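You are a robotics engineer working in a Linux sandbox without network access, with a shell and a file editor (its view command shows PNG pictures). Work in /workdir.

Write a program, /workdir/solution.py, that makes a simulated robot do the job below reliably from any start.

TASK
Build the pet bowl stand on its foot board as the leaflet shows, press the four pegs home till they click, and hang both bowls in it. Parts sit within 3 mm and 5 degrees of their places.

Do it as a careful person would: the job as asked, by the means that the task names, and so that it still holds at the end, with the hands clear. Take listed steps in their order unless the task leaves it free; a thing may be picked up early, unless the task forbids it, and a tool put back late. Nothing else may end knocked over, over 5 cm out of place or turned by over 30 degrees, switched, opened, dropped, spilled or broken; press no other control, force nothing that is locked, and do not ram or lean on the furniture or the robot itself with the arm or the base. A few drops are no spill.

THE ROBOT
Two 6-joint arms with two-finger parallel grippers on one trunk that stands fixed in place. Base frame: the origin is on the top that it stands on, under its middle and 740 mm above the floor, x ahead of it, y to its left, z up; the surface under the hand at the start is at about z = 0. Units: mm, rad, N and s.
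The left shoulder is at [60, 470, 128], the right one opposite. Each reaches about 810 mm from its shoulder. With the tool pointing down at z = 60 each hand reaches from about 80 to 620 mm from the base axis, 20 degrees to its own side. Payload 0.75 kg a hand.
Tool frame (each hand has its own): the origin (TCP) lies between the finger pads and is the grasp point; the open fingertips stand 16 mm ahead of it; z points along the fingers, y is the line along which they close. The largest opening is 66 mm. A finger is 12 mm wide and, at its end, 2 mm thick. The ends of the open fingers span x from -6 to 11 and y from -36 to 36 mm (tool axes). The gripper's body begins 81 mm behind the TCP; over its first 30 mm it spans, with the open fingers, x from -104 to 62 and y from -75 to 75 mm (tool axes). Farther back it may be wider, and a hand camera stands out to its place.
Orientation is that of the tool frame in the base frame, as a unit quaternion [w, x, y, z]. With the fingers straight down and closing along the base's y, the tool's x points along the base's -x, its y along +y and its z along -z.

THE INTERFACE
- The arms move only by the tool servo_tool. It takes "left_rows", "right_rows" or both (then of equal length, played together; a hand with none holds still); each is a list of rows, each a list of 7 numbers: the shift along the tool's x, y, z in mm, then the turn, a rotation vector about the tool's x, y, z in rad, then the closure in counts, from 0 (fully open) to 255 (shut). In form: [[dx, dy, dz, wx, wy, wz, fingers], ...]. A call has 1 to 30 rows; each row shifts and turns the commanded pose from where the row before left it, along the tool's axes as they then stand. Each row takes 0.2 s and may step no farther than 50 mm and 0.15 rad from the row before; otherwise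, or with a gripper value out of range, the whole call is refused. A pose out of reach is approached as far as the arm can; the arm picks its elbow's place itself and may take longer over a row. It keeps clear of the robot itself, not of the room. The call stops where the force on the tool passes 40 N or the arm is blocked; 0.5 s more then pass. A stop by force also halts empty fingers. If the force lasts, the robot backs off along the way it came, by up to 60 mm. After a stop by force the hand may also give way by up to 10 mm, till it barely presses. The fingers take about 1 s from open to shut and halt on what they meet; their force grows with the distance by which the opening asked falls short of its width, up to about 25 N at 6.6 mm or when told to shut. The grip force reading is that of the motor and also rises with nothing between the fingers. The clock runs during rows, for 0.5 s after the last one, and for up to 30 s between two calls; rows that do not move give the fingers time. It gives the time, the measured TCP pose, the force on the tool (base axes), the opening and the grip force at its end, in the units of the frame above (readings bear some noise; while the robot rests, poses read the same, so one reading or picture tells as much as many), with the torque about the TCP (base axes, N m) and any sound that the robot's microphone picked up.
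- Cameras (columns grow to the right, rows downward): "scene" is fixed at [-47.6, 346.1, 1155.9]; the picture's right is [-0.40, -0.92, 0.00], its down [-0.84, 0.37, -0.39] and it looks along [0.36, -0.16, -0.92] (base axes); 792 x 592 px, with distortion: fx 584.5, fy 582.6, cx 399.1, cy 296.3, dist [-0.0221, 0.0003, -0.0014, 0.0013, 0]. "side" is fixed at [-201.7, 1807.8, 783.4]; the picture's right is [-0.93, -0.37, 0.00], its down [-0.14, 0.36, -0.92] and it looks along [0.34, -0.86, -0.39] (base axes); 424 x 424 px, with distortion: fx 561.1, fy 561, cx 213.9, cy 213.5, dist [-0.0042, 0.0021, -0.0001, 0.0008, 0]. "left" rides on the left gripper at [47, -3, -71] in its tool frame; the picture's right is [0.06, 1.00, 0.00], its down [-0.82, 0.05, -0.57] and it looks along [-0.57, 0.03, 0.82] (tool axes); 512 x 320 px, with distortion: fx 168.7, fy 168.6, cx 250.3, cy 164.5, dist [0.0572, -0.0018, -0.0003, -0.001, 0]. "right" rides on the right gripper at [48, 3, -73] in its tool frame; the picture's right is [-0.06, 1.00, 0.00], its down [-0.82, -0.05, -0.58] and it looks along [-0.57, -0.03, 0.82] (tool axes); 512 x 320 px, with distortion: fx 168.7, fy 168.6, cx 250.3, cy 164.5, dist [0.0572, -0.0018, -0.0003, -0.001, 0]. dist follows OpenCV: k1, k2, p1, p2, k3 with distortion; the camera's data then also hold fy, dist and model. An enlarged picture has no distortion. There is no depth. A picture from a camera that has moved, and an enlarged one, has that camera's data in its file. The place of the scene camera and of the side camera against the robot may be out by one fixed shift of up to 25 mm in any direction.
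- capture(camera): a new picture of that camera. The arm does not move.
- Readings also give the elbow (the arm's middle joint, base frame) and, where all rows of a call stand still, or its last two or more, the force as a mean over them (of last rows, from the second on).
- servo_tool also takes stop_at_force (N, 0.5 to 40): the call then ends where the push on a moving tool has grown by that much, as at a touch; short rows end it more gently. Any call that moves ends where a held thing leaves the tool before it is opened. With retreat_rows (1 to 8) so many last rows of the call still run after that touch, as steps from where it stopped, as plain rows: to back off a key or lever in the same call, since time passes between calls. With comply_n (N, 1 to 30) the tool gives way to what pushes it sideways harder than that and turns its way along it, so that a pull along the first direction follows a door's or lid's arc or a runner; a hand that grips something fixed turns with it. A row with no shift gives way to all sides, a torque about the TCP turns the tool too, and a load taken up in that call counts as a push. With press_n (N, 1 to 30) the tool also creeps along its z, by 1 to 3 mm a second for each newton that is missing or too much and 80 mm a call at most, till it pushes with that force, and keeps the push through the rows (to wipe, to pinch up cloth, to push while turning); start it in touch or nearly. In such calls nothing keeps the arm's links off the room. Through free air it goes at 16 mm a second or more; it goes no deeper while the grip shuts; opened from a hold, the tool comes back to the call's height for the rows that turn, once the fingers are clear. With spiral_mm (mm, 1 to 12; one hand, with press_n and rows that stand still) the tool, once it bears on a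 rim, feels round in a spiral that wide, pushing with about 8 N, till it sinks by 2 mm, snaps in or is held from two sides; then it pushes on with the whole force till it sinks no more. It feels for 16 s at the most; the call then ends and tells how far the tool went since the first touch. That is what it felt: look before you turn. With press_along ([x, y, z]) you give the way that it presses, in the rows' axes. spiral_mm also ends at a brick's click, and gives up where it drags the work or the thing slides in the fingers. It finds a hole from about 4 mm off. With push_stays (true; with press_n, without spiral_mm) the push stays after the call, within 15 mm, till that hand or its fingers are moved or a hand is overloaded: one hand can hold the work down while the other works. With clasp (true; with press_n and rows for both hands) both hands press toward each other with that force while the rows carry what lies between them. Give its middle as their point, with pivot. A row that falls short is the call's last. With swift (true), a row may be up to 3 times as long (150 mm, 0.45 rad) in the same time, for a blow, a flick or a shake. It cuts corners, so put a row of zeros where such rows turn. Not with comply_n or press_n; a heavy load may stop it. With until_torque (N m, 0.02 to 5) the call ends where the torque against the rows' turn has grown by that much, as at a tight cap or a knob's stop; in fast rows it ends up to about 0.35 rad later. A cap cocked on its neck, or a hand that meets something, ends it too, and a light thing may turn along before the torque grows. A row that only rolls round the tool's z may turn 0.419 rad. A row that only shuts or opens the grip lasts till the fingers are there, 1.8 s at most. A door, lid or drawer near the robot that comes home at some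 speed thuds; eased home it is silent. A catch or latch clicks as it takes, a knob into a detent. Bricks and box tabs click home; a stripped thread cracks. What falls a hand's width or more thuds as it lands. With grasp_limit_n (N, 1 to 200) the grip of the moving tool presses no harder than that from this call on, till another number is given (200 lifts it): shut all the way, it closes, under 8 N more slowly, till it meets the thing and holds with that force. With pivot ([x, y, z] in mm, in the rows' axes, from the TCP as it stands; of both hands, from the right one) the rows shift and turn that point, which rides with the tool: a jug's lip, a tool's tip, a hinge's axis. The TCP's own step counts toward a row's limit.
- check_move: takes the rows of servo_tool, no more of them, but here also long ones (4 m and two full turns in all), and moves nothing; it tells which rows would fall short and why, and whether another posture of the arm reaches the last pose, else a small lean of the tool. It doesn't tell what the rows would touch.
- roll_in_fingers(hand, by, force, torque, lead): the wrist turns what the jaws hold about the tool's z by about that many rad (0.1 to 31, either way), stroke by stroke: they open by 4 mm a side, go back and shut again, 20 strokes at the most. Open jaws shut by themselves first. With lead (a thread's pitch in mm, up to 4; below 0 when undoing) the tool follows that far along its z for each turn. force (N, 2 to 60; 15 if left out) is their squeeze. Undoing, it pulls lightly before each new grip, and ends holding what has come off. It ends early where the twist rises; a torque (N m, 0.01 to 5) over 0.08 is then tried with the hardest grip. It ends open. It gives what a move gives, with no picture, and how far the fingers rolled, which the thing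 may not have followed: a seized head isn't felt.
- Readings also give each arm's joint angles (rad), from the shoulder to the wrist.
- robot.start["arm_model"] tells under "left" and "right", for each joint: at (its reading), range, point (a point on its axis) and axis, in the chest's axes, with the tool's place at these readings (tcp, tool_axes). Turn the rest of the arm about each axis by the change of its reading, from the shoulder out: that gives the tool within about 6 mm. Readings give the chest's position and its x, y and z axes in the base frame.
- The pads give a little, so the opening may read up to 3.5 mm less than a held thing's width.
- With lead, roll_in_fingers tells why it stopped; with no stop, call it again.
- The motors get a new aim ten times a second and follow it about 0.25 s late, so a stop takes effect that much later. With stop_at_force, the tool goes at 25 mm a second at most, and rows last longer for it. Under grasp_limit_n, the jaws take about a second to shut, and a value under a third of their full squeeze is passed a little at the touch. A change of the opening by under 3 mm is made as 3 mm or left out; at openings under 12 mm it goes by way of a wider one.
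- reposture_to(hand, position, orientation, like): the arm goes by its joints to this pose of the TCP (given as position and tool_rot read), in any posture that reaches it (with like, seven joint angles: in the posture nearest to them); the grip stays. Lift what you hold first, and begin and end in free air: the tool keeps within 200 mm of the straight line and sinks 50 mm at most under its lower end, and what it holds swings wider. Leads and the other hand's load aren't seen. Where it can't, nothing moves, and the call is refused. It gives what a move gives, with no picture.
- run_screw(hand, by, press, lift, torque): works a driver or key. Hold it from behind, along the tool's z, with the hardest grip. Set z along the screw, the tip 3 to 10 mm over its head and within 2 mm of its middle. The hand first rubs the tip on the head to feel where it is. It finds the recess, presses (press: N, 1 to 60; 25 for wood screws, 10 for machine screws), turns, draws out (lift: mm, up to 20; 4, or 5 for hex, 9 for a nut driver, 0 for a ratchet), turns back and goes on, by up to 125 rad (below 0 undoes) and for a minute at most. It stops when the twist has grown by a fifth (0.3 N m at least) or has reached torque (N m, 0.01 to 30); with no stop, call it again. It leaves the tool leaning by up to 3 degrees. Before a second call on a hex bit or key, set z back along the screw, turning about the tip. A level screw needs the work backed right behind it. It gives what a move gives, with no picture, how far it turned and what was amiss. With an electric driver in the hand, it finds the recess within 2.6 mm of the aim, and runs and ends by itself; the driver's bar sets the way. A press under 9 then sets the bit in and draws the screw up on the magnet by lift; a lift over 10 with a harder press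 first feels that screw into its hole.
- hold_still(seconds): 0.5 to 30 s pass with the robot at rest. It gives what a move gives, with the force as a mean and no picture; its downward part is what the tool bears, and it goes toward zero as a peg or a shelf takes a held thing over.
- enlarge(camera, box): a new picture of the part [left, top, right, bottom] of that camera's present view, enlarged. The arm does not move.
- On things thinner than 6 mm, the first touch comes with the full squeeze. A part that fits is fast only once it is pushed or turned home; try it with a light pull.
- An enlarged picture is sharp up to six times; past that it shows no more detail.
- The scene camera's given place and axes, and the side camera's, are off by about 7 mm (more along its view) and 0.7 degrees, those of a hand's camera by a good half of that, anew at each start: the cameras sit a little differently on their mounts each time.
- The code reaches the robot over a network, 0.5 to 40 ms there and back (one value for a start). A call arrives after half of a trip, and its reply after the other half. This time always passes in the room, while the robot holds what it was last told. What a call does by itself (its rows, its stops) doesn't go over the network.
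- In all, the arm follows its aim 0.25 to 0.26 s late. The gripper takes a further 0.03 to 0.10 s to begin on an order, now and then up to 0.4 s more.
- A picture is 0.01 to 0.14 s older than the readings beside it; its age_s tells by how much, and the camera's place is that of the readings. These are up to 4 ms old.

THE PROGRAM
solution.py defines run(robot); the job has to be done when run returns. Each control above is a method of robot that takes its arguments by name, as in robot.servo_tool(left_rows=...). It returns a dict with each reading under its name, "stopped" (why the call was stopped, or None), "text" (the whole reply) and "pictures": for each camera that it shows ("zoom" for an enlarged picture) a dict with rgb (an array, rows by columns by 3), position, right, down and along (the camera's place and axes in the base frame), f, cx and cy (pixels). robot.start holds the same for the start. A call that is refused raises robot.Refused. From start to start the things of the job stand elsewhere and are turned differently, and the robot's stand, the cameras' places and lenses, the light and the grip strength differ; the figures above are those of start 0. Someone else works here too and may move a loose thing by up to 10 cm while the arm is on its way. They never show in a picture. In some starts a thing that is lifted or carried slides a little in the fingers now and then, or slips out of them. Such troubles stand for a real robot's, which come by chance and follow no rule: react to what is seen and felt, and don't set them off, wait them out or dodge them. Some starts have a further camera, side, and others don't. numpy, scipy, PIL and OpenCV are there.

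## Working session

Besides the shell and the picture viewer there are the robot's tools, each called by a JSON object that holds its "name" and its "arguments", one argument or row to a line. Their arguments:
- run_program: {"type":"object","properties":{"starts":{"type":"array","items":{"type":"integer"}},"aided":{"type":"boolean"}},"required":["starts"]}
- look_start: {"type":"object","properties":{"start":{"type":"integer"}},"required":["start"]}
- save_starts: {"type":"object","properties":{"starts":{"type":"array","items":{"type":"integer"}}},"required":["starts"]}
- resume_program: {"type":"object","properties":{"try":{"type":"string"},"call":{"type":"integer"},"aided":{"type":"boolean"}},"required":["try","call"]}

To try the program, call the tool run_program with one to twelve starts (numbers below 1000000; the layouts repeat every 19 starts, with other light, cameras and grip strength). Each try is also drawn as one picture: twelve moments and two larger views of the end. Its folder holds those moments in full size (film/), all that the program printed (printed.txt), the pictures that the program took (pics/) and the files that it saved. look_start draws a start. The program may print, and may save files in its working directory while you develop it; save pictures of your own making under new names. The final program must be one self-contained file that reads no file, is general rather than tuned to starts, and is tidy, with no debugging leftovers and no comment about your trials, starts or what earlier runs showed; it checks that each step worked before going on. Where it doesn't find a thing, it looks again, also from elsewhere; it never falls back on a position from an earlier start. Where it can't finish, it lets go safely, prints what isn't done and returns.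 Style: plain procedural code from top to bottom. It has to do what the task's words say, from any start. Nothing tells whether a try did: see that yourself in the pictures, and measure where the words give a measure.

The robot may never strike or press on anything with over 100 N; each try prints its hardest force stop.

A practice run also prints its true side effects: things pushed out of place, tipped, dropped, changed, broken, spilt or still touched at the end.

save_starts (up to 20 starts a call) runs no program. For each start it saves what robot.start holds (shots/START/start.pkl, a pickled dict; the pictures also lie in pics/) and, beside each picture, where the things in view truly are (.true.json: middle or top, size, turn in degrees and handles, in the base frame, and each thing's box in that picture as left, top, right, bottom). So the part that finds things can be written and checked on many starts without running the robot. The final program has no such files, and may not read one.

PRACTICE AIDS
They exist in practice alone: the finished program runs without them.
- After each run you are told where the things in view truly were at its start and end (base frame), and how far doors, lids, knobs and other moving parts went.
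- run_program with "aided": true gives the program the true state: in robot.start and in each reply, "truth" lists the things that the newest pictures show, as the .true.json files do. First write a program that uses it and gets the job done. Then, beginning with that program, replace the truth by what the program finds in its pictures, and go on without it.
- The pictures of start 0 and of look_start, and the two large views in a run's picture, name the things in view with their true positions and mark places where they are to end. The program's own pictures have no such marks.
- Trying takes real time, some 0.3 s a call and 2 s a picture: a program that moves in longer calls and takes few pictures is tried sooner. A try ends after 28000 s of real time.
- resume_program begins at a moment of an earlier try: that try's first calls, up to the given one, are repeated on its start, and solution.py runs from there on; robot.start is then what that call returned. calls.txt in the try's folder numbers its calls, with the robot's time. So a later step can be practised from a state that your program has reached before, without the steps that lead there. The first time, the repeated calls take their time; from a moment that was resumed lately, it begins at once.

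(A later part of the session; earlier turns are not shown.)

```bash
cd /workdir && cat src/d_loc.py src/e_parts.py src/f_find.py
```

```text
def chroma(rgb):
    x = np.log(rgb + 6.0)
    return np.stack([x[..., 0] - x[..., 1], x[..., 1] - x[..., 2]], -1)


def bench_colour(view):
    """The chroma of the bare bench in a picture that shows much of it."""
    grid = np.stack(np.meshgrid(np.arange(120, 600, 10.), np.arange(-450, 650, 10.), [0.]), -1).reshape(-1, 3)
    seen = apply(inv(view['T']), grid)
    uv = pixels(view, seen)
    rgb = sample(view['rgb'], uv[in_picture(view, uv) & (seen[:, 2] > 50)])
    c, light = chroma(rgb), rgb.mean(1)
    plain = (c[:, 0] < np.percentile(c[:, 0], 40)) & (light > 0.6 * np.median(light))
    return np.median(c[plain], 0)


def material_map(view, material):
    """How much each pixel looks like the material, 0 to 1."""
    if material not in view:
        if 'chroma' not in view:
            view['chroma'] = chroma(view['rgb']) - view['grey']
        a, b, light = view['chroma'][..., 0], view['chroma'][..., 1], view['rgb'].mean(2)
        ramp = lambda x, lo, hi: ((x - lo) / (hi - lo)).clip(0, 1)
        glare = ramp(light, 190, 240)
        if material == 'pine':
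            m = ramp(0.5 * a + b + 0.09 * glare, 0.10, 0.22) * ramp(a - 0.45 * b, 0.21, 0.13)
        elif material == 'board':
            m = ramp(a - 0.3 * b + 0.05 * glare, 0.14, 0.24) * ramp(b - 0.35 * a, -0.02, 0.06)
        elif material == 'beech':
            m = ramp(a + 0.06 * glare, 0.13, 0.20) * ramp(b + 0.06 * glare, 0.12, 0.20) * ramp(a - 0.5 * b + 0.03 * glare, 0.03, 0.09)
        elif material == 'peg':
            a, b = (cv2.GaussianBlur(c, (0, 0), 1.2) for c in (a, b))
            m = np.maximum(ramp(a, 0.14, 0.30) * ramp(a - 1.2 * b, 0.02, 0.12) * ramp(light, 150, 120), ramp(a - 0.6 * b, 0.10, 0.17) * ramp(light, 70, 50))
        elif material == 'finger':
            ratio = np.log((view['rgb'] + 12) / (view['open'] + 12))
            m = ramp(np.abs(ratio - np.median(ratio[:len(ratio) // 3], (0, 1))).max(2), 0.05, 0.18)
        else:
            m = ramp(b + 0.3 * np.abs(a), 0.0, -0.04) * ramp(light, 60, 90)
        view[material] = m.astype(np.float32)
    return view[material]


def outline_field(view, material):
    """For each of twelve outward directions, the distance to the material's nearest such outline."""
    key = material + ' outline'
    if key not in view:
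        m = cv2.GaussianBlur(material_map(view, material), (0, 0), 1.0)
        gx, gy = cv2.Sobel(m, cv2.CV_32F, 1, 0), cv2.Sobel(m, cv2.CV_32F, 0, 1)
        solid = (m > 0.5).astype(np.uint8)
        rim = (solid > cv2.erode(solid, np.ones((3, 3), np.uint8))) & (np.hypot(gx, gy) > 0.4)
        v, u = np.nonzero(rim)
        angle = np.arctan2(-gy[v, u], -gx[v, u])
        field = np.empty((12,) + m.shape, np.uint8)
        for k in range(12):
            near = np.abs(wrap(angle - k * np.pi / 6)) < 0.42
            img = np.ones(m.shape, np.uint8)
            img[v[near], u[near]] = 0
            field[k] = 2 * cv2.distanceTransform(img, cv2.DIST_L2, 3).clip(0, 127)
        view[key] = field
    return view[key]


def edges_in_view(view, shape, T, walls=None, fine=True):
    """The edge points of a shape that a picture shows, with their pixels and outward normals there.

    A fine fit leaves out a lower edge where the upper one, which shows better, runs close beside it, and blunt inner edges."""
    eye = view['T'][:3, 3]
    P, D, N, outline, level, rounding = visible_edges(shape, apply(inv(T), eye), T[2, :3])
    C = inv(view['T']) @ T
    seen = apply(C, P)
    uv = pixels(view, seen)
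    along = pixels(view, apply(C, P + 0.1 * D)) - uv
    length = np.linalg.norm(along, axis=1) + 1e-9
    normal = along[:, ::-1] * [1, -1] / length[:, None]
    normal *= np.where(((pixels(view, apply(C, P + 0.1 * N)) - uv) * normal).sum(1) < 0, -1, 1)[:, None]
    keep = in_picture(view, uv, 3) & (seen[:, 2] > 25)
    if fine:
        lower, upper = np.flatnonzero(keep & (level < 0)), np.flatnonzero(keep & (level > 0) & ~outline)
        apart = uv[lower, None] - uv[upper]
        near = np.maximum(7, 3 * view['f'][0] / seen[lower, 2:])
        beside = (np.abs((apart * normal[lower, None]).sum(2)) < near) & (np.abs(D[lower] @ D[upper].T) > 0.9)
        beside &= np.linalg.norm(apart, axis=2) < 1.5 * near + 1.5 * np.abs(P[lower] @ T[2, :3] - (P[upper] @ T[2, :3])[:, None]).T * view['f'][0] / seen[lower, 2:]
        keep[lower[beside.any(1)]], outline[upper[beside.any(0)]] = False, True
        keep &= outline | (rounding < 0.7)
    keep[keep] = ~screened(walls, apply(T, P[keep] + 0.4 * N[keep]), eye)
    return P[keep], N[keep], outline[keep], uv[keep], normal[keep], length[keep] * 10, level[keep]


def stands_clear(view, pts):
    """Which points have no other part of the same material behind them."""
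    eye = view['T'][:3, 3]
    return ~screened(view.get('backdrop'), eye + 4 * (pts - eye), eye)


def outline_points(view, shape, T, walls=None):
    """Some points of a shape's outline: in its frame, their pixels, their outward directions (of twelve) and weights."""
    P, N, outline, uv, normal, *_ = edges_in_view(view, shape, T, walls, False)
    outline[outline] = ~hidden(shape, P[outline] + 1.2 * N[outline], apply(inv(T), view['T'][:3, 3]), True)
    outline[outline] = stands_clear(view, apply(T, P[outline] + 1.2 * N[outline]))
    pick = np.flatnonzero(outline)[np.linspace(0, outline.sum() - 1, min(outline.sum(), 80)).astype(int)]
    bins = np.round(np.arctan2(normal[pick, 1], normal[pick, 0]) * 6 / np.pi).astype(int) % 12
    weight = np.bincount(bins, minlength=12)[bins] ** -0.45
    return P[pick], uv[pick], bins, weight / max(weight.sum(), 1e-9)


def outline_match(view, shape, T):
    """How well a shape's outline lies on its material's, 0 to 1."""
    _, uv, bins, weight = outline_points(view, shape, T)
    u, v = (uv + 0.5).astype(int).T
    return 1 / (1 + (outline_field(view, shape['material'])[bins, v, u] / 4.0) ** 2) @ weight


def search(view, shape, T, cov, walls=None, count=900):
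    """Coarse pose: of many drawn from the prior, the one whose outline best matches the material's."""
    field, rng = outline_field(view, shape['material']), np.random.default_rng(0)
    root, C = np.linalg.cholesky(cov + 1e-12 * np.eye(6)), inv(view['T']) @ T
    mean, scatter, best = np.zeros(6), np.eye(6) * 1.3, 0.0
    for turn in range(6 if count > 400 else 4):
        P, _, bins, weight = outline_points(view, shape, T @ twist(root @ mean), walls)
        if len(P) < 8:
            break
        z = mean + rng.standard_normal((count * (2 if turn == 0 else 1), 6)) @ np.linalg.cholesky(scatter).T
        z[0] = mean
        x = z @ root.T
        moved = P @ (C[:3, :3] @ Rotation.from_rotvec(x[:, 3:]).as_matrix()).transpose(0, 2, 1)
        uv = pixels(view, moved + apply(C, x[:, :3])[:, None])
        reach = max(1.5, 0.3 * np.median(np.linalg.norm(uv - uv[0], axis=2)))
        inside = in_picture(view, uv)
        at = np.where(inside[..., None], uv + 0.5, 0).astype(int)
        score = np.where(inside, 1 / (1 + (field[bins, at[..., 1], at[..., 0]] / (2 * reach)) ** 2), 0.3) @ weight
        order = np.argsort(0.002 * (z ** 2).sum(1) - score)[:25]
        mean, best = z[order[0]], score[order[0]]
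        scatter = (z[order] - mean).T @ (z[order] - mean) / 25 + 1e-5 * np.eye(6)
    return T @ twist(root @ mean), best


def find_edges(view, material, uv, normal, outline, level, reach):
    """Offsets (px) along the normals, and weights, of the three likeliest edges at each point."""
    s = np.arange(-reach - 2.5, reach + 2.51, 0.5)
    at = uv[:, None] + s[None, :, None] * normal[:, None]
    side = normal[:, None, ::-1] * [1, -1]
    rgb = sum(sample(view['rgb'], at + k * side) for k in (-1.2, 0, 1.2)) / 3
    own = sample(material_map(view, material), at)
    g = np.linalg.norm(rgb[:, 2:] - rgb[:, :-2], axis=2) * 100 / (rgb[:, 1:-1].mean(2) + 30)
    left, mid, right = g[:, 3:-5], g[:, 4:-4], g[:, 5:-3]
    inner, outer = own[:, :-10], own[:, 10:]
    sides = np.where(outline[:, None], inner * (1 - 0.5 * outer), 0.5 * inner * outer)
    strength = mid / (mid + 10) * np.where(level[:, None] > 0, np.maximum(sides, 0.8 * np.maximum(inner, outer * ~outline[:, None])), sides)
    strength *= (mid >= left) & (mid > right) & (mid > 1.5)
    offset = s[5:-5] + 0.25 * (left - right) / np.minimum(left - 2 * mid + right, -1e-6)
    top = np.argsort(-strength, 1)[:, :3]
    return np.take_along_axis(offset, top, 1), np.take_along_axis(strength, top, 1)


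def refine(views, shape, T, prior, cov, walls=None, start=1.5):
    """Fine pose from the edges in the pictures: the pose, its covariance and the share of outline found."""
    info, post, share = np.linalg.inv(cov + 1e-12 * np.eye(6)), cov, 0.0
    for slack in (start, 0.6 * start, 0.35 * start, 0.3, 0.25):
        found = []
        for view in views:
            P, N, outline, uv, normal, scale, level = edges_in_view(view, shape, T, walls)
            if len(P):
                C = inv(view['T']) @ T
                px = view['f'][0] / apply(C, P)[:, 2]
                tol = np.maximum(slack * px, 0.4 + 0.6 * slack)
                offset, strength = find_edges(view, shape['material'], uv, normal, outline, level, int(min(2.5 * np.median(tol) + 1, 30)))
                move = [pixels(view, apply(C, P + 0.01 * e)) - uv for e in np.eye(3)]
                J = np.column_stack([(m * normal).sum(1) * 100 for m in move])
                noise = np.hypot(0.3, 0.2 * px) * np.sqrt(np.maximum(1, 3 / scale)) * np.where((level < 0) & (apply(T, P)[:, 2] < 5), 2.5, 1)
                due = outline * np.where(stands_clear(view, apply(T, P + N)), 1, 0.3)
                found.append((np.c_[J, np.cross(P, J)], offset, strength, tol, noise, due))
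        if not found:
            return T, cov, 0.0
        J, offset, strength, tol, noise, due = map(np.concatenate, zip(*found))
        away, x, rows = untwist(inv(prior) @ T), np.zeros(6), np.arange(len(J))
        for _ in range(4):
            miss = offset - (J @ x)[:, None]
            vote = strength / (1 + (miss / tol[:, None]) ** 2) ** 2
            pick = vote.argmax(1)
            w = vote[rows, pick] / noise ** 2
            post = np.linalg.inv(J.T @ (J * w[:, None]) + info)
            x = post @ (J.T @ (w * offset[rows, pick]) - info @ away)
        T = T @ twist(x)
        good = ((np.abs(miss) < 2 * tol[:, None]) & (strength > 0.12)).any(1)
        share = good @ due / max(due.sum(), 10)
    return T, post, share


# ---------------------------------------------------------------- the parts (origin in the middle, z up as built)

CORNERS = [(145 * i, 66 * j) for i in (-1, 1) for j in (-1, 1)]
BOWL_HOLES = [(-70, 0), (70, 0)]
HOLDER_HOLES = [(x, 0) for x in (-66, -22, 22, 66)]


def lying(axis, quarters):
    return rot(axis * quarters * np.pi / 2)


def rail_shape(length, body, height, cuts=()):
    h = height / 2
    return block_shape([(-body / 2, body / 2, -7, 7, -h, h), (-length / 2, length / 2, -4, 4, -h, h)], cuts, 0.9)


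def with_rings(shape, rings):
    return dict(shape, edges=np.vstack([shape['edges']] + rings))


def leg_shape():
    shape = block_shape([(-15, 15, -15, 15, -36.7, 53.5), (-8, 8, -8, 8, -53.5, -36.7)],
                        [(7.6, 16, -4.25, 4.25, 25.7, 54), (-4.25, 4.25, 7.6, 16, 25.7, 54)], 0.3, 1.5)
    return with_rings(shape, [ring_points(EZ * 53.5, 4.25, 1, -1)])


def top_shape():
    shape = block_shape([(-170, 170, -85, 85, -7, 7)], bevel=0.6, step=3)
    E = shape['edges']
    holes = [(x, y, 56.5) for x, y in BOWL_HOLES] + [(x, y, 4.75) for x, y in CORNERS]
    shape.update(edges=E[(np.abs(E[:, 0]) < 163) | (np.abs(E[:, 1]) < 78)], holes=holes)
    return with_rings(shape, [ring_points([x, y, 7 * up], r, up, -1, 0.2, 3) for x, y, r in holes for up in (1, -1)])


def peg_shape():
    rows = ring_points(EZ * 21, 9, 1, 1, 2.6) + ring_points(EZ * 7, 9, -1, 1, 0.4) + ring_points(EZ * -21, 4, -1, 1, 1.6)
    for radius, lo, hi in ((9, 8, 18.5), (4, -19, 6)):
        rows += [np.r_[0, 0, z, way * EZ, np.zeros(6), radius] for z in np.arange(lo, hi, 1.3) for way in (1, -1)]
    return dict(edges=np.array(rows), boxes=[], holes=[], rods=[(8.6, 7.2, 19), (3.7, -19.5, 7.2)])


def bowl_shape():
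    return dict(edges=np.array(ring_points(EZ * 20.5, 63.5, 1, 1, 0.8, 3)), boxes=[], holes=[], rods=[])


def holder_shape():
    shape = block_shape([(-85, 85, -15, 15, -10, 10)], step=3)
    return with_rings(shape, [ring_points([x, y, 10], 4.4, 1, -1) for x, y in HOLDER_HOLES])


def board_shape():
    return block_shape([(-170, 170, -85, 85, -12, 12)], [(x - 8.5, x + 8.5, y - 8.5, y + 8.5, -6, 13) for x, y in CORNERS], 0.3, 2.5)


def finger_shape(width):
    """The outline of the two fingers as their hand's camera sees it, in the tool's frame."""
    wires = [((14.2, 13.1, -9.3), (9.4, 1.3, 16.1)), ((9.4, 0, 16.1), (-0.7, 0, 16.3)), ((-0.7, 0, 16.3), (-22.9, 6.3, -45))]
    rows = []
    for side in (1, -1):
        for wire in np.add(wires, [0, width / 2, 0]) * [1, side, 1]:
            rows += edge_points(*wire[::side], np.zeros(3), np.zeros(3), 0.0, 1.5)[1:-1]
    return dict(edges=np.array(rows), boxes=[], holes=[], rods=[], material='finger', half=(15, 40, 20))


def rail_rests(height):
    return [pose((0, 0, height / 2)), pose((0, 0, 7), lying(EX, 1))]


# rests: the ways it can lie on the bench; twins: turns that look alike from afar; same: turns that change nothing.
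HALF_TURNS = [np.eye(3), lying(EZ, 2), lying(EX, 2), lying(EY, 2)]
SHAPES = {
    'board': dict(board_shape(), material='board', count=1, half=(170, 85, 12), rests=[pose((0, 0, 12))]),
    'top': dict(top_shape(), material='pine', count=1, half=(170, 85, 7), rests=[pose((0, 0, 7))]),
    'holder': dict(holder_shape(), material='beech', count=1, half=(85, 15, 10), rests=[pose((0, 0, 10))]),
    'leg': dict(leg_shape(), material='pine', count=4, half=(15, 15, 53.5), rests=[pose((0, 0, 15), lying(EY, 1))],
                twins=[lying(EZ, k) for k in range(4)]),
    'long rail': dict(rail_shape(272.6, 258.6, 28, [(-4.25, 4.25, 2.1, 8, -6, 15)]), material='pine', count=2,
                      half=(136.3, 7, 14), rests=rail_rests(28), twins=HALF_TURNS),
    'end rail': dict(rail_shape(114.6, 100.6, 28), material='pine', count=2, half=(57.3, 7, 14), rests=rail_rests(28)),
    'cross rail': dict(rail_shape(126.6, 116.6, 20), material='pine', count=1, half=(63.3, 7, 10), rests=rail_rests(20)),
    'peg': dict(peg_shape(), material='peg', count=4, half=(9, 9, 21), rests=[pose((0, 0, 7.6), rot(EY * np.radians(80)))]),
    'bowl': dict(bowl_shape(), material='steel', count=2, half=(63.5, 63.5, 20.5), rests=[pose((0, 0, 20.5))]),
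}


def hull_solids(kind):
    x, y, z = SHAPES[kind]['half']
    if kind == 'bowl':
        return [(solid((-47, 47, -21, 21, -z), (-61, 61, -26, 26, z)), turned(EZ, 45 * k)) for k in range(4)]
    if kind == 'peg':
        return [(box(-8.5, 8.5, -8.5, 8.5, 7, z, 6), np.eye(4)), (box(-4, 4, -4, 4, -z, 7, 6), np.eye(4))]
    if kind == 'leg':
        return [(box(-x, x, -y, y, -36.7, z), np.eye(4)), (box(-8, 8, -8, 8, -z, -36.7), np.eye(4))]
    return [(box(-x, x, -y, y, -z, z), np.eye(4))]


HULLS = {kind: hull_solids(kind) for kind in SHAPES}


# ---------------------------------------------------------------- finding the parts from above

BENCH = (30, 760, -560, 790)


def on_plane(view, uv, z):
    """Where the rays of pixels of an undistorted picture meet a level plane."""
    ray = np.c_[(np.reshape(uv, (-1, 2)) - view['c']) / view['f'], np.ones(np.size(uv) // 2)] @ view['T'][:3, :3].T
    return view['T'][:3, 3] + ray * ((z - view['T'][2, 3]) / ray[:, 2:])


def stitch(tiles):
    """One picture from enlarged ones of the same camera."""
    f = tiles[0]['f']
    corners = np.array([(np.array([[0, 0], t['rgb'].shape[1::-1]]) - t['c']) * f / t['f'] for t in tiles])
    lo, hi = corners[:, 0].min(0), corners[:, 1].max(0)
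    size = tuple(int(n) for n in hi - lo)
    rgb, weight = np.zeros(size[::-1] + (3,), np.float32), np.full(size[::-1], 1e-6, np.float32)
    for t in tiles:
        k = f / t['f']
        M = np.c_[np.diag(k), -t['c'] * k - lo]
        w = cv2.distanceTransform(np.pad(np.ones(np.subtract(t['rgb'].shape[:2], 4), np.uint8), 2), cv2.DIST_L1, 3)
        w = cv2.warpAffine(np.minimum(w, 25), M, size)
        rgb += cv2.warpAffine(t['rgb'], M, size) * w[..., None]
        weight += w
    return dict(tiles[0], c=-lo, rgb=rgb / weight[..., None])


def hull_pixels(view, shape, T, grow=0.0):
    half = np.array(shape['half']) + grow
    if shape['material'] == 'steel':
        a = np.linspace(0, 2 * np.pi, 24)
        pts = np.r_[np.c_[np.cos(a), np.sin(a), a * 0 + 1] * half, np.c_[np.cos(a), np.sin(a), a * 0 - 1.4] * half * 0.7]
    else:
        pts = (np.array(list(np.ndindex(2, 2, 2))) * 2 - 1) * half
    return cv2.convexHull(project(view, apply(T, pts)).clip(-1e4, 1e4).round().astype(np.int32))


def edge_support(view, shape, T, walls):
    """How well a picture bears out every edge of a shape, inner ones too."""
    P, N, outline, uv, normal, _, level = edges_in_view(view, shape, T, walls)
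    if not len(P):
        return 0.0
    px = view['f'][0] / apply(inv(view['T']) @ T, P)[:, 2]
    offset, strength = find_edges(view, shape['material'], uv, normal, outline, level, int(0.7 * np.median(px)) + 2)
    return ((strength * (np.abs(offset) < np.maximum(0.7 * px, 1.0)[:, None])).max(1).clip(0, 0.3) - 0.1).sum()


def guesses(view, kind, contour, level):
    """Poses of a part lying on the bench whose outline fits a blob's, with their scores."""
    shape, field = SHAPES[kind], outline_field(view, SHAPES[kind]['material'])
    rim = on_plane(view, contour, 10 + level)
    step = np.roll(rim, -7, 0) - np.roll(rim, 7, 0)
    yaws = np.radians(np.arange(180))
    votes = np.exp(-(wrap(2 * (np.arctan2(step[:, 1], step[:, 0])[:, None] - yaws)) / 0.12) ** 2).sum(0)
    peaks = (votes >= np.roll(votes, 1)) & (votes > np.roll(votes, -1)) & (votes > 0.35 * votes.max())
    yaws = yaws[peaks][np.argsort(-votes[peaks])[:3]]
    yaws = {'leg': np.r_[yaws, yaws + np.pi], 'peg': np.arange(24) * np.pi / 12, 'bowl': [0.0]}.get(kind, yaws)
    box = cv2.boundingRect(contour)
    pitch = max(2, int(np.sqrt(box[2] * box[3] / 2500)))
    spots = np.stack(np.meshgrid(np.arange(box[0], box[0] + box[2], pitch), np.arange(box[1], box[1] + box[3], pitch)), -1).reshape(-1, 2)
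    hull, middle, found = cv2.convexHull(contour), contour[:, 0].mean(0), []
    spots = spots[[cv2.pointPolygonTest(hull, (int(u), int(v)), True) > -pitch for u, v in spots]]
    for rest in shape['rests']:
        for yaw in yaws:
            T = pose(on_plane(view, middle, rest[2, 3] + level)[0], rot(EZ * yaw) @ rest[:3, :3])
            _, uv, bins, weight = outline_points(view, shape, T)
            if len(uv) < 8:
                continue
            at = (spots[:, None] + uv - middle + 0.5).astype(int).clip(0, np.array(field.shape[:0:-1]) - 1)
            score = 1 / (1 + (field[bins, at[..., 1], at[..., 0]] / (3.0 + 1.5 * pitch)) ** 2) @ weight
            T[:3, 3] = on_plane(view, spots[score.argmax()], T[2, 3])[0]
            found.append((score.max(), kind, rest, T))
    return found


def find_parts(view, kinds, area, level=0.0, loose=0.0):
    """Every part of these kinds (of one material) that a picture from above shows lying at a level, best first."""
    material, found = SHAPES[kinds[0]]['material'], []
    mm = view['T'][2, 3] / view['f'][0]
    least = (1200 if material == 'steel' else 0.8 * min(np.prod(sorted(SHAPES[k]['half'])[::2]) for k in kinds)) / mm ** 2
    mask = cv2.morphologyEx((material_map(view, material) > 0.5).astype(np.uint8) * area, cv2.MORPH_OPEN, np.ones((3, 3), np.uint8))
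    for _ in range(40):
        contour = max(cv2.findContours(mask, cv2.RETR_EXTERNAL, cv2.CHAIN_APPROX_NONE)[0], key=cv2.contourArea, default=None)
        if contour is None or cv2.contourArea(contour) < least:
            break
        extent = max(cv2.minAreaRect(contour)[1]) * mm
        tried = [g for k in kinds if 0.7 < extent / max(SHAPES[k]['half']) < 9 for g in guesses(view, k, contour, level)]
        best = None
        for _, kind, rest, T in sorted((g for g in tried if g[0] > 0.35), key=lambda g: -g[0])[:3]:
            shape = SHAPES[kind]
            cov = spread(T, (3, 3, 1), (0.3, 0.3, 6 if kind == 'peg' else 2)) + loose * spread(T, 25, 1, view['T'])
            U, _, share = refine([view], shape, search(view, shape, T, cov, count=200)[0], T, cov)
            score = outline_match(view, shape, U) + share
            if score > 1.2 and (best is None or score > best['score']):
                best = dict(kind=kind, T=U, seen=inv(view['T']) @ U, rest=pose(EZ * level) @ rest, score=score)
            if score > 1.7:
                break
        before = mask.sum()
        if best is not None:
            cv2.fillConvexPoly(mask, hull_pixels(view, SHAPES[best['kind']], best['T'], 2), 0)
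        if before - mask.sum() > 0.5 * least:
            found.append(best)
        else:
            cv2.drawContours(mask, [contour], -1, 0, -1)
    return sorted(found, key=lambda p: -p['score'])


def find_leaflet(view, area):
    """The leaflet as an obstacle: it rises from the longest straight front edge of white paper on the bench."""
    xs, ys = np.arange(380, 740, 2.0), np.arange(-450, 750, 4.0)
    uv = project(view, np.stack(np.broadcast_arrays(xs[None], ys[:, None], 0.0), -1))
    rgb, free = sample(view['rgb'], uv), (sample(area, uv) > 0) & in_picture(view, uv)
    light, tint = rgb.min(2), np.abs(chroma(rgb) - view['grey']).max(2)
    step = np.minimum(light[:, 6:-1], light[:, 7:]) / (np.maximum(light[:, :-7], light[:, 2:-5]) + 5)
    edge = (step > 1.3) & (tint[:, 6:-1] < 0.15) & free[:, 6:-1] & free[:, 2:-5] & (light[:, 6:-1] > 1.15 * np.median(light[free]))
    row, column = np.nonzero(edge & ~np.roll(edge, 1, 1))
    pts, best = np.c_[xs[column] + 11, ys[row]], None
    for slope, x in itertools.product(np.arange(-0.3, 0.3, 0.01), np.arange(380, 760, 3)):
        on = pts[np.abs(pts[:, 0] - x - slope * pts[:, 1]) < 3.5]
        if len(on) > 50:
            counts = np.searchsorted(on[:, 1], on[:, 1] + 440) - np.arange(len(on))
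            on = on[counts.argmax():][:counts.max()]
            score = min(len(on), 90) - 0.15 * on[:, 0].mean()
            if len(on) > 50 and (best is None or score > best[0]):
                best = score, on
    if best is None:
        return []
    slope, x = np.polyfit(best[1][:, 1], best[1][:, 0], 1)
    y = (best[1][0, 1] + best[1][-1, 1]) / 2
    return [(solid((-4, 180, -213, 213, 0), (135, 180, -213, 213, 262), 2000), pose((x + slope * y, y, 0), rot(-EZ * np.arctan(slope))))]
```

```bash
cd /workdir && cat src/g_belief.py src/h_move.py
```

```text
# ---------------------------------------------------------------- where everything is: one Kalman filter over a tree of frames

state = {}
things = {}
arms = {}
WOBBLE, JITTER = doubt(0.7, 0.2), doubt(0.1, 0.03)


def hang(name, parent, T, cov, **more):
    """Enters a frame afresh, with its pose relative to its parent (None is the room)."""
    if name not in things:
        n = len(state['cov'])
        state['cov'] = np.pad(state['cov'], (0, 6))
        things[name] = dict(at=slice(n, n + 6), gain=np.eye(6))
    things[name].update(parent=parent, T=T, **more)
    at = things[name]['at']
    state['cov'][at], state['cov'][:, at] = 0, 0
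    state['cov'][at, at] = cov


def loosen(name, cov):
    at = things[name]['at']
    state['cov'][at, at] += cov


def locate(name):
    return np.eye(4) if name is None else locate(things[name]['parent']) @ things[name]['T']


def sensitivity(name):
    """How the filter's errors move a frame, in its own axes."""
    if name is None:
        return np.zeros((6, len(state['cov'])))
    thing = things[name]
    J = adjoint(inv(thing['T'])) @ sensitivity(thing['parent'])
    J[:, thing['at']] += thing['gain']
    return J


def relative(name, frame):
    """The pose of one frame in another, its sensitivity and its covariance."""
    T = inv(locate(frame)) @ locate(name)
    H = sensitivity(name) - adjoint(inv(T)) @ sensitivity(frame)
    return T, H, H @ state['cov'] @ H.T


def rehang(name, parent, cov):
    """Lets a frame ride with another parent from now on, keeping what is known of it."""
    T, H, _ = relative(name, parent)
    P, at = state['cov'], things[name]['at']
    P[at] = H @ P
    P[:, at] = P @ H.T
    things[name].update(parent=parent, T=T)
    loosen(name, cov)


def correct(H, info, pull):
    """The filter's update for a measurement given by its information matrix and vector."""
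    P = state['cov']
    K = P @ H.T @ np.linalg.inv(np.eye(6) + info @ H @ P @ H.T)
    P = P - K @ info @ H @ P
    state['cov'], change = (P + P.T) / 2, K @ pull
    for thing in things.values():
        thing['T'] = thing['T'] @ twist(thing['gain'] @ change[thing['at']])
    for hand, arm in arms.items():
        arm['offsets'] = arm['offsets'] + change[things[hand + ' arm']['at']]


def expect(name, frame, T, cov):
    """Tells the filter about where a frame must be in another."""
    now, H, _ = relative(name, frame)
    info = np.linalg.inv(cov)
    correct(H, info, info @ untwist(inv(now) @ T))


def note_joints(hand, q):
    """Takes in a joint reading. What the arm's model misses changes as the arm travels."""
    arm, node, tool = arms[hand], things[hand + ' arm'], things[hand]
    T = fk(hand, q + arm['offsets'])
    far, angle = gap(T, node['T'])
    keep = np.exp(-far / 400 - angle / 80)
    arm['q'], node['T'] = q, T
    node['gain'] = np.kron(np.eye(2), T[:3, :3].T) @ jacobian(hand, q + arm['offsets'])
    tool['T'] = twist(keep * untwist(tool['T']))
    state['cov'][tool['at']] *= keep
    state['cov'][:, tool['at']] *= keep
    loosen(hand, (1 - keep ** 2) * WOBBLE + min(1.0, far + 3 * angle) * JITTER)


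def parts(*kinds):
    return [name for name, thing in things.items() if 'kind' in thing and (not kinds or thing['kind'] in kinds)]


def kind_of(name):
    return things[name]['kind']


def held(hand):
    return next((name for name in parts() if things[name]['parent'] == hand), None)


def joints(hand):
    return arms[hand]['q'] + arms[hand]['offsets']


def part_bodies(name, T=None):
    T = locate(name) if T is None else T
    return [(s, T @ U) for s, U in HULLS[kind_of(name)]]


def arm_bodies(hand, q=None, width=None, load=None):
    """The solids of an arm and of its load, given as (part, pose in the tool's frame)."""
    base = things[hand + ' base']['T']
    upper, fore, _, tool = (base @ T for T in link_frames(hand, joints(hand) if q is None else q))
    tool = tool @ things[hand]['T']
    bodies = [(UPPER_ARM, upper), (FOREARM, fore)] + hand_bodies(tool, arms[hand]['width'] if width is None else width)
    return (part_bodies(load[0], tool @ load[1]) if load else []) + bodies


def room_bodies(skip=()):
    """Everything but the arms and the parts named."""
    fixed = [(s, things[hand + ' base']['T'] @ pose(SHOULDER[hand])) for hand in SIDE for s in PEDESTAL]
    loose = [body for name in parts() if name not in skip and not things[name]['lost'] for body in part_bodies(name)]
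    return [(s, np.eye(4)) for s in (BENCH_TOP, POST, NEXT_BENCH)] + fixed + state['fixtures'] + loose


# ---------------------------------------------------------------- looking

def take_picture(camera, points=None, most=6.0):
    """A picture, enlarged so far that it just shows the points."""
    robot, lens, frame = state['robot'], state['lens'][camera], camera + ' camera'
    size, zoom = np.array(lens['rgb'].shape[1::-1]), 1.0
    if points is not None:
        uv = project(dict(lens, T=locate(frame)), points).clip(0, size)
        zoom = min(most, (size / (np.ptp(uv, axis=0) + 6)).min())
    if zoom > 1.15:
        corner = ((uv.min(0) + uv.max(0) - size / zoom) / 2).clip(0, size - size / zoom)
        picture = robot.enlarge(camera=camera, box=[int(v) for v in np.r_[corner, corner + size / zoom]])['pictures']['zoom']
    else:
        picture = robot.capture(camera=camera)['pictures'][camera]
    return dict(as_view(picture), T=locate(frame), frame=frame, grey=lens['grey'])


def screens(view, name):
    """The walls that may stand between a picture's camera and a part."""
    walls = [walls_of(room_bodies([name])[1:], -0.3)]
    for hand in SIDE:
        own, bodies = view['frame'] == hand + ' camera', arm_bodies(hand)
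        margin = 0.7 if own else 0.7 + 2 * np.sqrt(np.diag(relative(hand, view['frame'])[2])[:3].max())
        walls.append(walls_of(bodies[:-1] if own else bodies, min(margin, 6)))
    walls, reach = np.concatenate(walls), np.linalg.norm(SHAPES[kind_of(name)]['half']) + 25
    h = heights(walls, [view['T'][:3, 3], locate(name)[:3, 3]])
    return walls[~((h[..., 0] > 0) & (h[..., 1] > reach)).any(1) & (h[..., 0].max(1) > 0)]


def observe(view, name, shape=None, least=0.6):
    """Matches a part's edges in a picture and corrects the filter: True or False, None if it hardly shows."""
    view['T'], T = locate(view['frame']), locate(name)
    shape, walls = (shape, None) if shape else (SHAPES[kind_of(name)], screens(view, name))
    alike = [other for other in parts() if other != name and not things[other]['lost'] and SHAPES[kind_of(other)]['material'] == shape['material']]
    view['backdrop'] = walls_of([body for other in alike for body in part_bodies(other)])
    P, N, outline, _, _, scale, _ = edges_in_view(view, shape, T, walls)
    if outline.sum() < 12 or scale[outline].sum() < 25:
        return None
    _, H, cov = relative(name, view['frame'])
    prior = 2 * cov + doubt(0.4, 0.2)
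    across = np.c_[N, np.cross(P, N)]
    U, unsure = T, np.sqrt(((across @ prior) * across).sum(1).mean())
    if unsure > 1.6:
        U = search(view, shape, T, prior, walls, 900 if unsure > 6 else 300)[0]
    U, post, share = refine([view], shape, U, T, prior, walls, min(1.5, 1.2 * unsure))
    shift = untwist(inv(T) @ U)
    if share < least or shift @ np.linalg.solve(prior, shift) > 30:
        return False
    info = np.linalg.inv(post) - np.linalg.inv(prior)
    extent = np.square(shape['half'])
    soften = np.linalg.inv(np.eye(6) + info @ doubt(0.15, np.degrees(0.3 / np.sqrt(extent.sum() - extent))))
    correct(H, soften @ info, soften @ np.linalg.solve(post, shift))
    return True


def recheck(view, name, slack, shape=None):
    """Observes a part; if it is not where it was thought to be, searches for it within a slack."""
    seen = observe(view, name, shape)
    if seen is False:
        before = state['cov'].copy()
        loosen(name, slack)
        seen = observe(view, name, shape, 0.7)
        if not seen:
            state['cov'] = before
    return seen


def nearby(camera, count=4):
    """The parts that look largest from a camera."""
    view = dict(state['lens'][camera], T=locate(camera + ' camera'))
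    seen = {name: apply(inv(view['T']), locate(name)[:3, 3]) for name in parts() if not things[name]['lost']}
    size = {name: max(SHAPES[kind_of(name)]['half']) / np.linalg.norm(p) for name, p in seen.items()
            if p[2] > 30 and in_picture(view, pixels(view, p), -40)}
    return sorted(size, key=size.get, reverse=True)[:count]


def corners_of(name, grow=0.0):
    return apply(locate(name), (np.array(list(np.ndindex(2, 2, 2))) * 2 - 1) * np.add(SHAPES[kind_of(name)]['half'], grow))


# ---------------------------------------------------------------- moving joints that stick

STIFFNESS = np.array([43., 265, 227, 10.4, 37, 10.4])
LAG_MEAN = np.array([[0, 0, 2.5, 0], [0, -20, 9, 6], [-2.5, 0, 7.5, 0], [0, 0, 2.5, 0], [0, 0, 3, 0], [0, 0, 2.5, 0]]) * 1e-3
LAG_SPREAD = np.array([[2, 0, 2, 0], [6, 6, 4, 4], [4, 3, 3, 2], [3, 0, 2, 0], [3, 0, 2, 0], [3, 0, 2, 0]]) * 1e-3
LAG_DRIFT = np.array([1, 3, 2.5, 2, 2.5, 1.5]) * 1e-3
RESTING = np.array([-0.5, -0.7, 2.05, 0, 1.6, 0])
PARKED = np.array([-1.75, 0.3, 0.78, 0, 1.7, 0])


def lag_terms(q, ways):
    """A joint trails its command by a sag and, the way it moves, by friction; both grow with the reach."""
    fore = FORE * np.sin(q[1] + q[2])
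    reach = np.array([0, (UPPER * np.sin(q[1] + CRANK) + fore) / 400, fore / 300, 0, 0, 0])
    return np.column_stack([np.ones(6), reach, ways, ways * reach])


def lag(hand, q, ways):
    return (lag_terms(q, ways) * arms[hand]['lag']).sum(1)


def learn_lag(hand, aim, ways, travel):
    arm = arms[hand]
    terms, miss = lag_terms(arm['q'], ways), aim - arm['q'] - lag(hand, arm['q'], ways)
    for j, (h, P) in enumerate(zip(terms, arm['lag cov'])):
        P[0, 0] += LAG_DRIFT[j] ** 2 * min(1.0, 0.03 + travel / 150)
        if ways[j]:
            gain = P @ h / (h @ P @ h + 2e-3 ** 2)
            arm['lag'][j] += gain * np.clip(miss[j], -0.012, 0.012)
            P -= np.outer(gain, h @ P)


def note_reply(reply):
    state['reply'] = reply
    for hand, arm in arms.items():
        note_joints(hand, read_joints(reply, hand))
        arm['width'] = reply[hand + '_gripper_width']


def play(aims, **options):
    """Commands each hand through its list of joint angles; tells why the call stopped, if it did."""
    poses = {hand: [arms[hand]['aim']] + [fk(hand, q) for q in qs] for hand, qs in aims.items()}
    rows = {hand: [] for hand in aims}
    for i in range(max(map(len, aims.values()))):
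        ends = {hand: (P[min(i, len(P) - 1)], P[min(i + 1, len(P) - 1)]) for hand, P in poses.items()}
        n = 1 + int(max(np.max(np.divide(gap(A, B), (49, 8.4))) for A, B in ends.values()))
        for hand, (A, B) in ends.items():
            for k in range(n):
                step = untwist(inv(blend(A, B, k / n)) @ blend(A, B, (k + 1) / n))
                rows[hand].append([float(v) for v in step] + [arms[hand]['closure']])
    for first in range(0, max(map(len, rows.values())), 30):
        reply = state['robot'].servo_tool(**{hand + '_rows': r[first:first + 30] for hand, r in rows.items()}, **options)
        note_reply(reply)
        if reply['stopped']:
            for hand in aims:
                arms[hand].update(aim=read_pose(reply, hand), adrift=True)
            return reply['stopped']
    for hand, P in poses.items():
        arms[hand]['aim'] = P[-1]
    return None


def reset_command(hand):
    """In free air, makes the arm's commanded pose known again."""
    arm = arms[hand]
    q = arm['q'] + lag(hand, arm['q'], np.zeros(6))
    T = fk(hand, q)
    x, y, z, w = Rotation.from_matrix(T[:3, :3]).as_quat()
    try:
        note_reply(state['robot'].reposture_to(hand=hand, position=T[:3, 3].tolist(), orientation=[float(v) for v in (w, x, y, z)],
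                                               like=np.insert(q, 2, 0).tolist()))
        arm.update(aim=T, adrift=False)
    except state['robot'].Refused:
        arm['lag cov'][:, 0, 0] += 0.01 ** 2


def paced(hand, path, pace):
    """Commands for a path of true joint angles, eased in and out, and the way each joint ends up moving."""
    path = np.array([joints(hand)] + list(path)) - arms[hand]['offsets']
    poses = [fk(hand, q) for q in path]
    along = np.r_[0, np.cumsum([np.max(np.divide(gap(A, B), (46, 7.8))) + 1e-9 for A, B in zip(poses, poses[1:])])]
    n = int(np.ceil(along[-1] / pace + 1.2))
    speed = np.minimum(1, np.minimum((np.arange(n) + 1) / 1.7, (n - np.arange(n)) / 2.7))
    qs = np.column_stack([np.interp(np.r_[0, np.cumsum(speed)] / speed.sum(), along / along[-1], column) for column in path.T])
    ways = np.sign(np.diff(qs, axis=0)) * (np.abs(np.diff(qs, axis=0)) > 3e-4)
    aims = [q + lag(hand, q, way) for q, way in zip(qs[1:], ways)]
    return aims + aims[-1:], ways[-1] * (np.abs(qs[-1] - qs[max(0, n - 3)]) > 0.008)


def follow(paths, pace=1.0, free=True, **options):
    """Moves each hand along its path; only in free air does this teach the lags."""
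    plans = {hand: paced(hand, path, pace) for hand, path in paths.items()}
    before = {hand: locate(hand) for hand in paths}
    stopped = play({hand: aims for hand, (aims, _) in plans.items()}, **options)
    for hand, (aims, ways) in plans.items():
        if free and not stopped:
            learn_lag(hand, aims[-1], ways, gap(before[hand], locate(hand))[0])
    return stopped


def flange_goal(hand, T):
    return inv(things[hand + ' base']['T']) @ T @ inv(things[hand]['T'])


def solve(hand, T, near=None, margin=0.12):
    """True joint angles for a tool pose, well within the limits and away from the singular postures."""
    q = ik(hand, flange_goal(hand, T), near)
    if q is None or (q < Q_MIN + margin).any() or (q > Q_MAX - margin).any() or q[2] < 0.3 + 1.5 * margin or q[4] < 2.5 * margin:
        return None
    return q


def straight(hand, q, A, B, margin=0.12):
    """The joint path that takes the tool in a line from A, where the arm is at q, to B."""
    path, n = [], 1 + int(np.max(np.divide(gap(A, B), (15, 5))))
    for i in range(n):
        last, q = q, solve(hand, blend(A, B, (i + 1) / n), q, margin)
        if q is None or np.abs(q - last).max() > 0.4:
            return None
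        path.append(q)
    return path


def slide(hand, T, pace=0.5, **options):
    """Moves the tool in a line to T; tells what went wrong, if anything."""
    path = straight(hand, joints(hand), locate(hand), T, 0.03)
    return follow({hand: path}, pace, **options) if path else 'out of reach'


def shortfall(hand, T, point):
    now = locate(hand)
    return np.r_[apply(T, point) - apply(now, point), rotvec(T @ inv(now))]


def settle(hand, T, point, within, tries=5):
    """Nudges the joints till a point of the tool is where T puts it, to within (level mm, height mm, tilt and turn in degrees)."""
    arm, boost = arms[hand], np.zeros(6)
    limit = np.r_[within[0], within[0], within[1], np.radians([within[2], within[2], within[3]])]
    for attempt in range(tries + 1):
        miss = shortfall(hand, T, point)
        good = np.abs(miss) < limit
        if good.all() or attempt == tries:
            return good.all()
        J, q = jacobian(hand, joints(hand), point), arm['q']
        step = np.zeros(6)
        if not good[3:].all():
            step = np.linalg.solve(J, miss)
            step[3:] *= np.abs(step[3:]) > 0.5 * limit[3:].min()
        if good[2]:
            miss[2] = 0
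        step[:3] = np.linalg.solve(J[:3, :3], miss[:3] - J[:3, 3:] @ step[3:])
        step[:3] *= np.abs(step[:3]) * np.linalg.norm(J[:3, :3] / limit[:3, None], axis=0) > 0.4
        step *= min(1.0, 0.06 / np.abs(step).max(initial=1e-9))
        ways = np.sign(step)
        aim = q + step + lag(hand, q, ways) + ways * np.maximum(boost * ways, 0)
        if play({hand: [aim, aim]}):
            return False
        moved = (arm['q'] - q) * ways > 0.001
        boost = np.where(moved, 0, ways * (np.maximum(boost * ways, 0) + 0.0015))
        learn_lag(hand, aim, ways * moved, 0)


def set_fingers(hand, width):
    arms[hand]['closure'] = int(np.clip(round((66 - width) / 0.2588), 0, 255))


def grip(hand, width):
    """Opens or shuts the fingers with the arm at rest, and tells the opening they come to."""
    set_fingers(hand, width)
    note_reply(state['robot'].servo_tool(**{hand + '_rows': [[0, 0, 0, 0, 0, 0, arms[hand]['closure']]]}))
    return arms[hand]['width']


# ---------------------------------------------------------------- finding a free way

def load_of(hand):
    return (held(hand), things[held(hand)]['T']) if held(hand) else None


def obstacles(hand, skip=()):
    return walls_of(room_bodies([held(hand), *skip]) + arm_bodies(OTHER[hand]))


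def room_at(hand, q, walls, width=None, load=None, enough=40.0):
    """The clearance of an arm at q; its upper arm, which starts at its own pedestal, is left out."""
    return clearance([b for b in arm_bodies(hand, q, width, load) if b[0] is not UPPER_ARM], walls, enough)


def route(hand, goal, start=None, skip=()):
    """A joint path to the goal that keeps clear of everything: the direct one, or one arched over it."""
    start = joints(hand) if start is None else start
    walls, load = obstacles(hand, skip), load_of(hand)
    width = max(arms[hand]['width'], 0 if load else 66 - 0.2588 * arms[hand]['closure'])
    ends = [room_at(hand, q, walls, width, load) for q in (start, goal)]
    tips = [fk(hand, q)[:3, 3] for q in (start, goal)]
    n = 8 + int(np.abs((goal - start) * [500, 500, 400, 200, 200, 120]).max() / 20)
    s, rng = np.linspace(0, 1, n + 1)[1:, None], np.random.default_rng(1)
    arch = np.minimum(1, np.minimum(s, 1 - s) / 0.3)
    arch = arch * (2 - arch)
    bulges = [np.array([0, -a, -b, 0, 0, 0]) for a, b in ((0, 0), (0.08, 0.05), (0.16, 0.1), (0.3, 0.1), (0.3, -0.15), (0.45, 0.2), (0.6, -0.1))]
    bulges += list(rng.normal([0, -0.35, 0, 0, 0, 0], [0.3, 0.25, 0.3, 0.3, 0.3, 0.3], (40, 6)))
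    for wanted in (25, 12):
        for i, bulge in enumerate(bulges):
            share = s if i == 0 else s * s * (3 - 2 * s)
            path = start + share * (goal - start) + arch * bulge
            if (path < Q_MIN + 0.08).any() or (path > Q_MAX - 0.08).any() or path[:, 2].min() < 0.35 or path[:, 4].min() < min(0.25, start[4]):
                continue
            for q in path[rng.permutation(n)]:
                tip = fk(hand, q)[:3, 3]
                need = min([wanted] + [end - 2 + 0.15 * np.linalg.norm(tip - p) for end, p in zip(ends, tips)])
                if room_at(hand, q, walls, width, load, need + 1) < need:
                    break
            else:
                return list(path)
    return None


def travel(hand, goal, skip=()):
    """Takes an arm through free air to true joint angles; tells what went wrong, if anything."""
    if arms[hand]['adrift'] and room_at(hand, joints(hand), obstacles(hand), None, load_of(hand)) > 15:
        reset_command(hand)
    if np.abs(goal - joints(hand)).max() < 0.02:
        return None
    path = route(hand, goal, skip=skip)
    return follow({hand: path}) if path else 'no free way'


def withdraw(posture, hands=tuple(SIDE)):
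    """Takes the arms, together if that is safe, to a posture out of the way."""
    hands = [hand for hand in hands if np.abs(posture - joints(hand)).max() > 0.15]
    paths = {hand: route(hand, posture) for hand in hands if not arms[hand]['adrift']}
    if len(paths) == 2 and all(paths.values()) and all(min(SIDE[h] * -fk(h, q)[1, 3] for q in paths[h]) > 120 for h in SIDE):
        follow(paths)
    for hand in hands + hands[:1]:
        if np.abs(posture - joints(hand)).max() > 0.15:
            travel(hand, posture)
```

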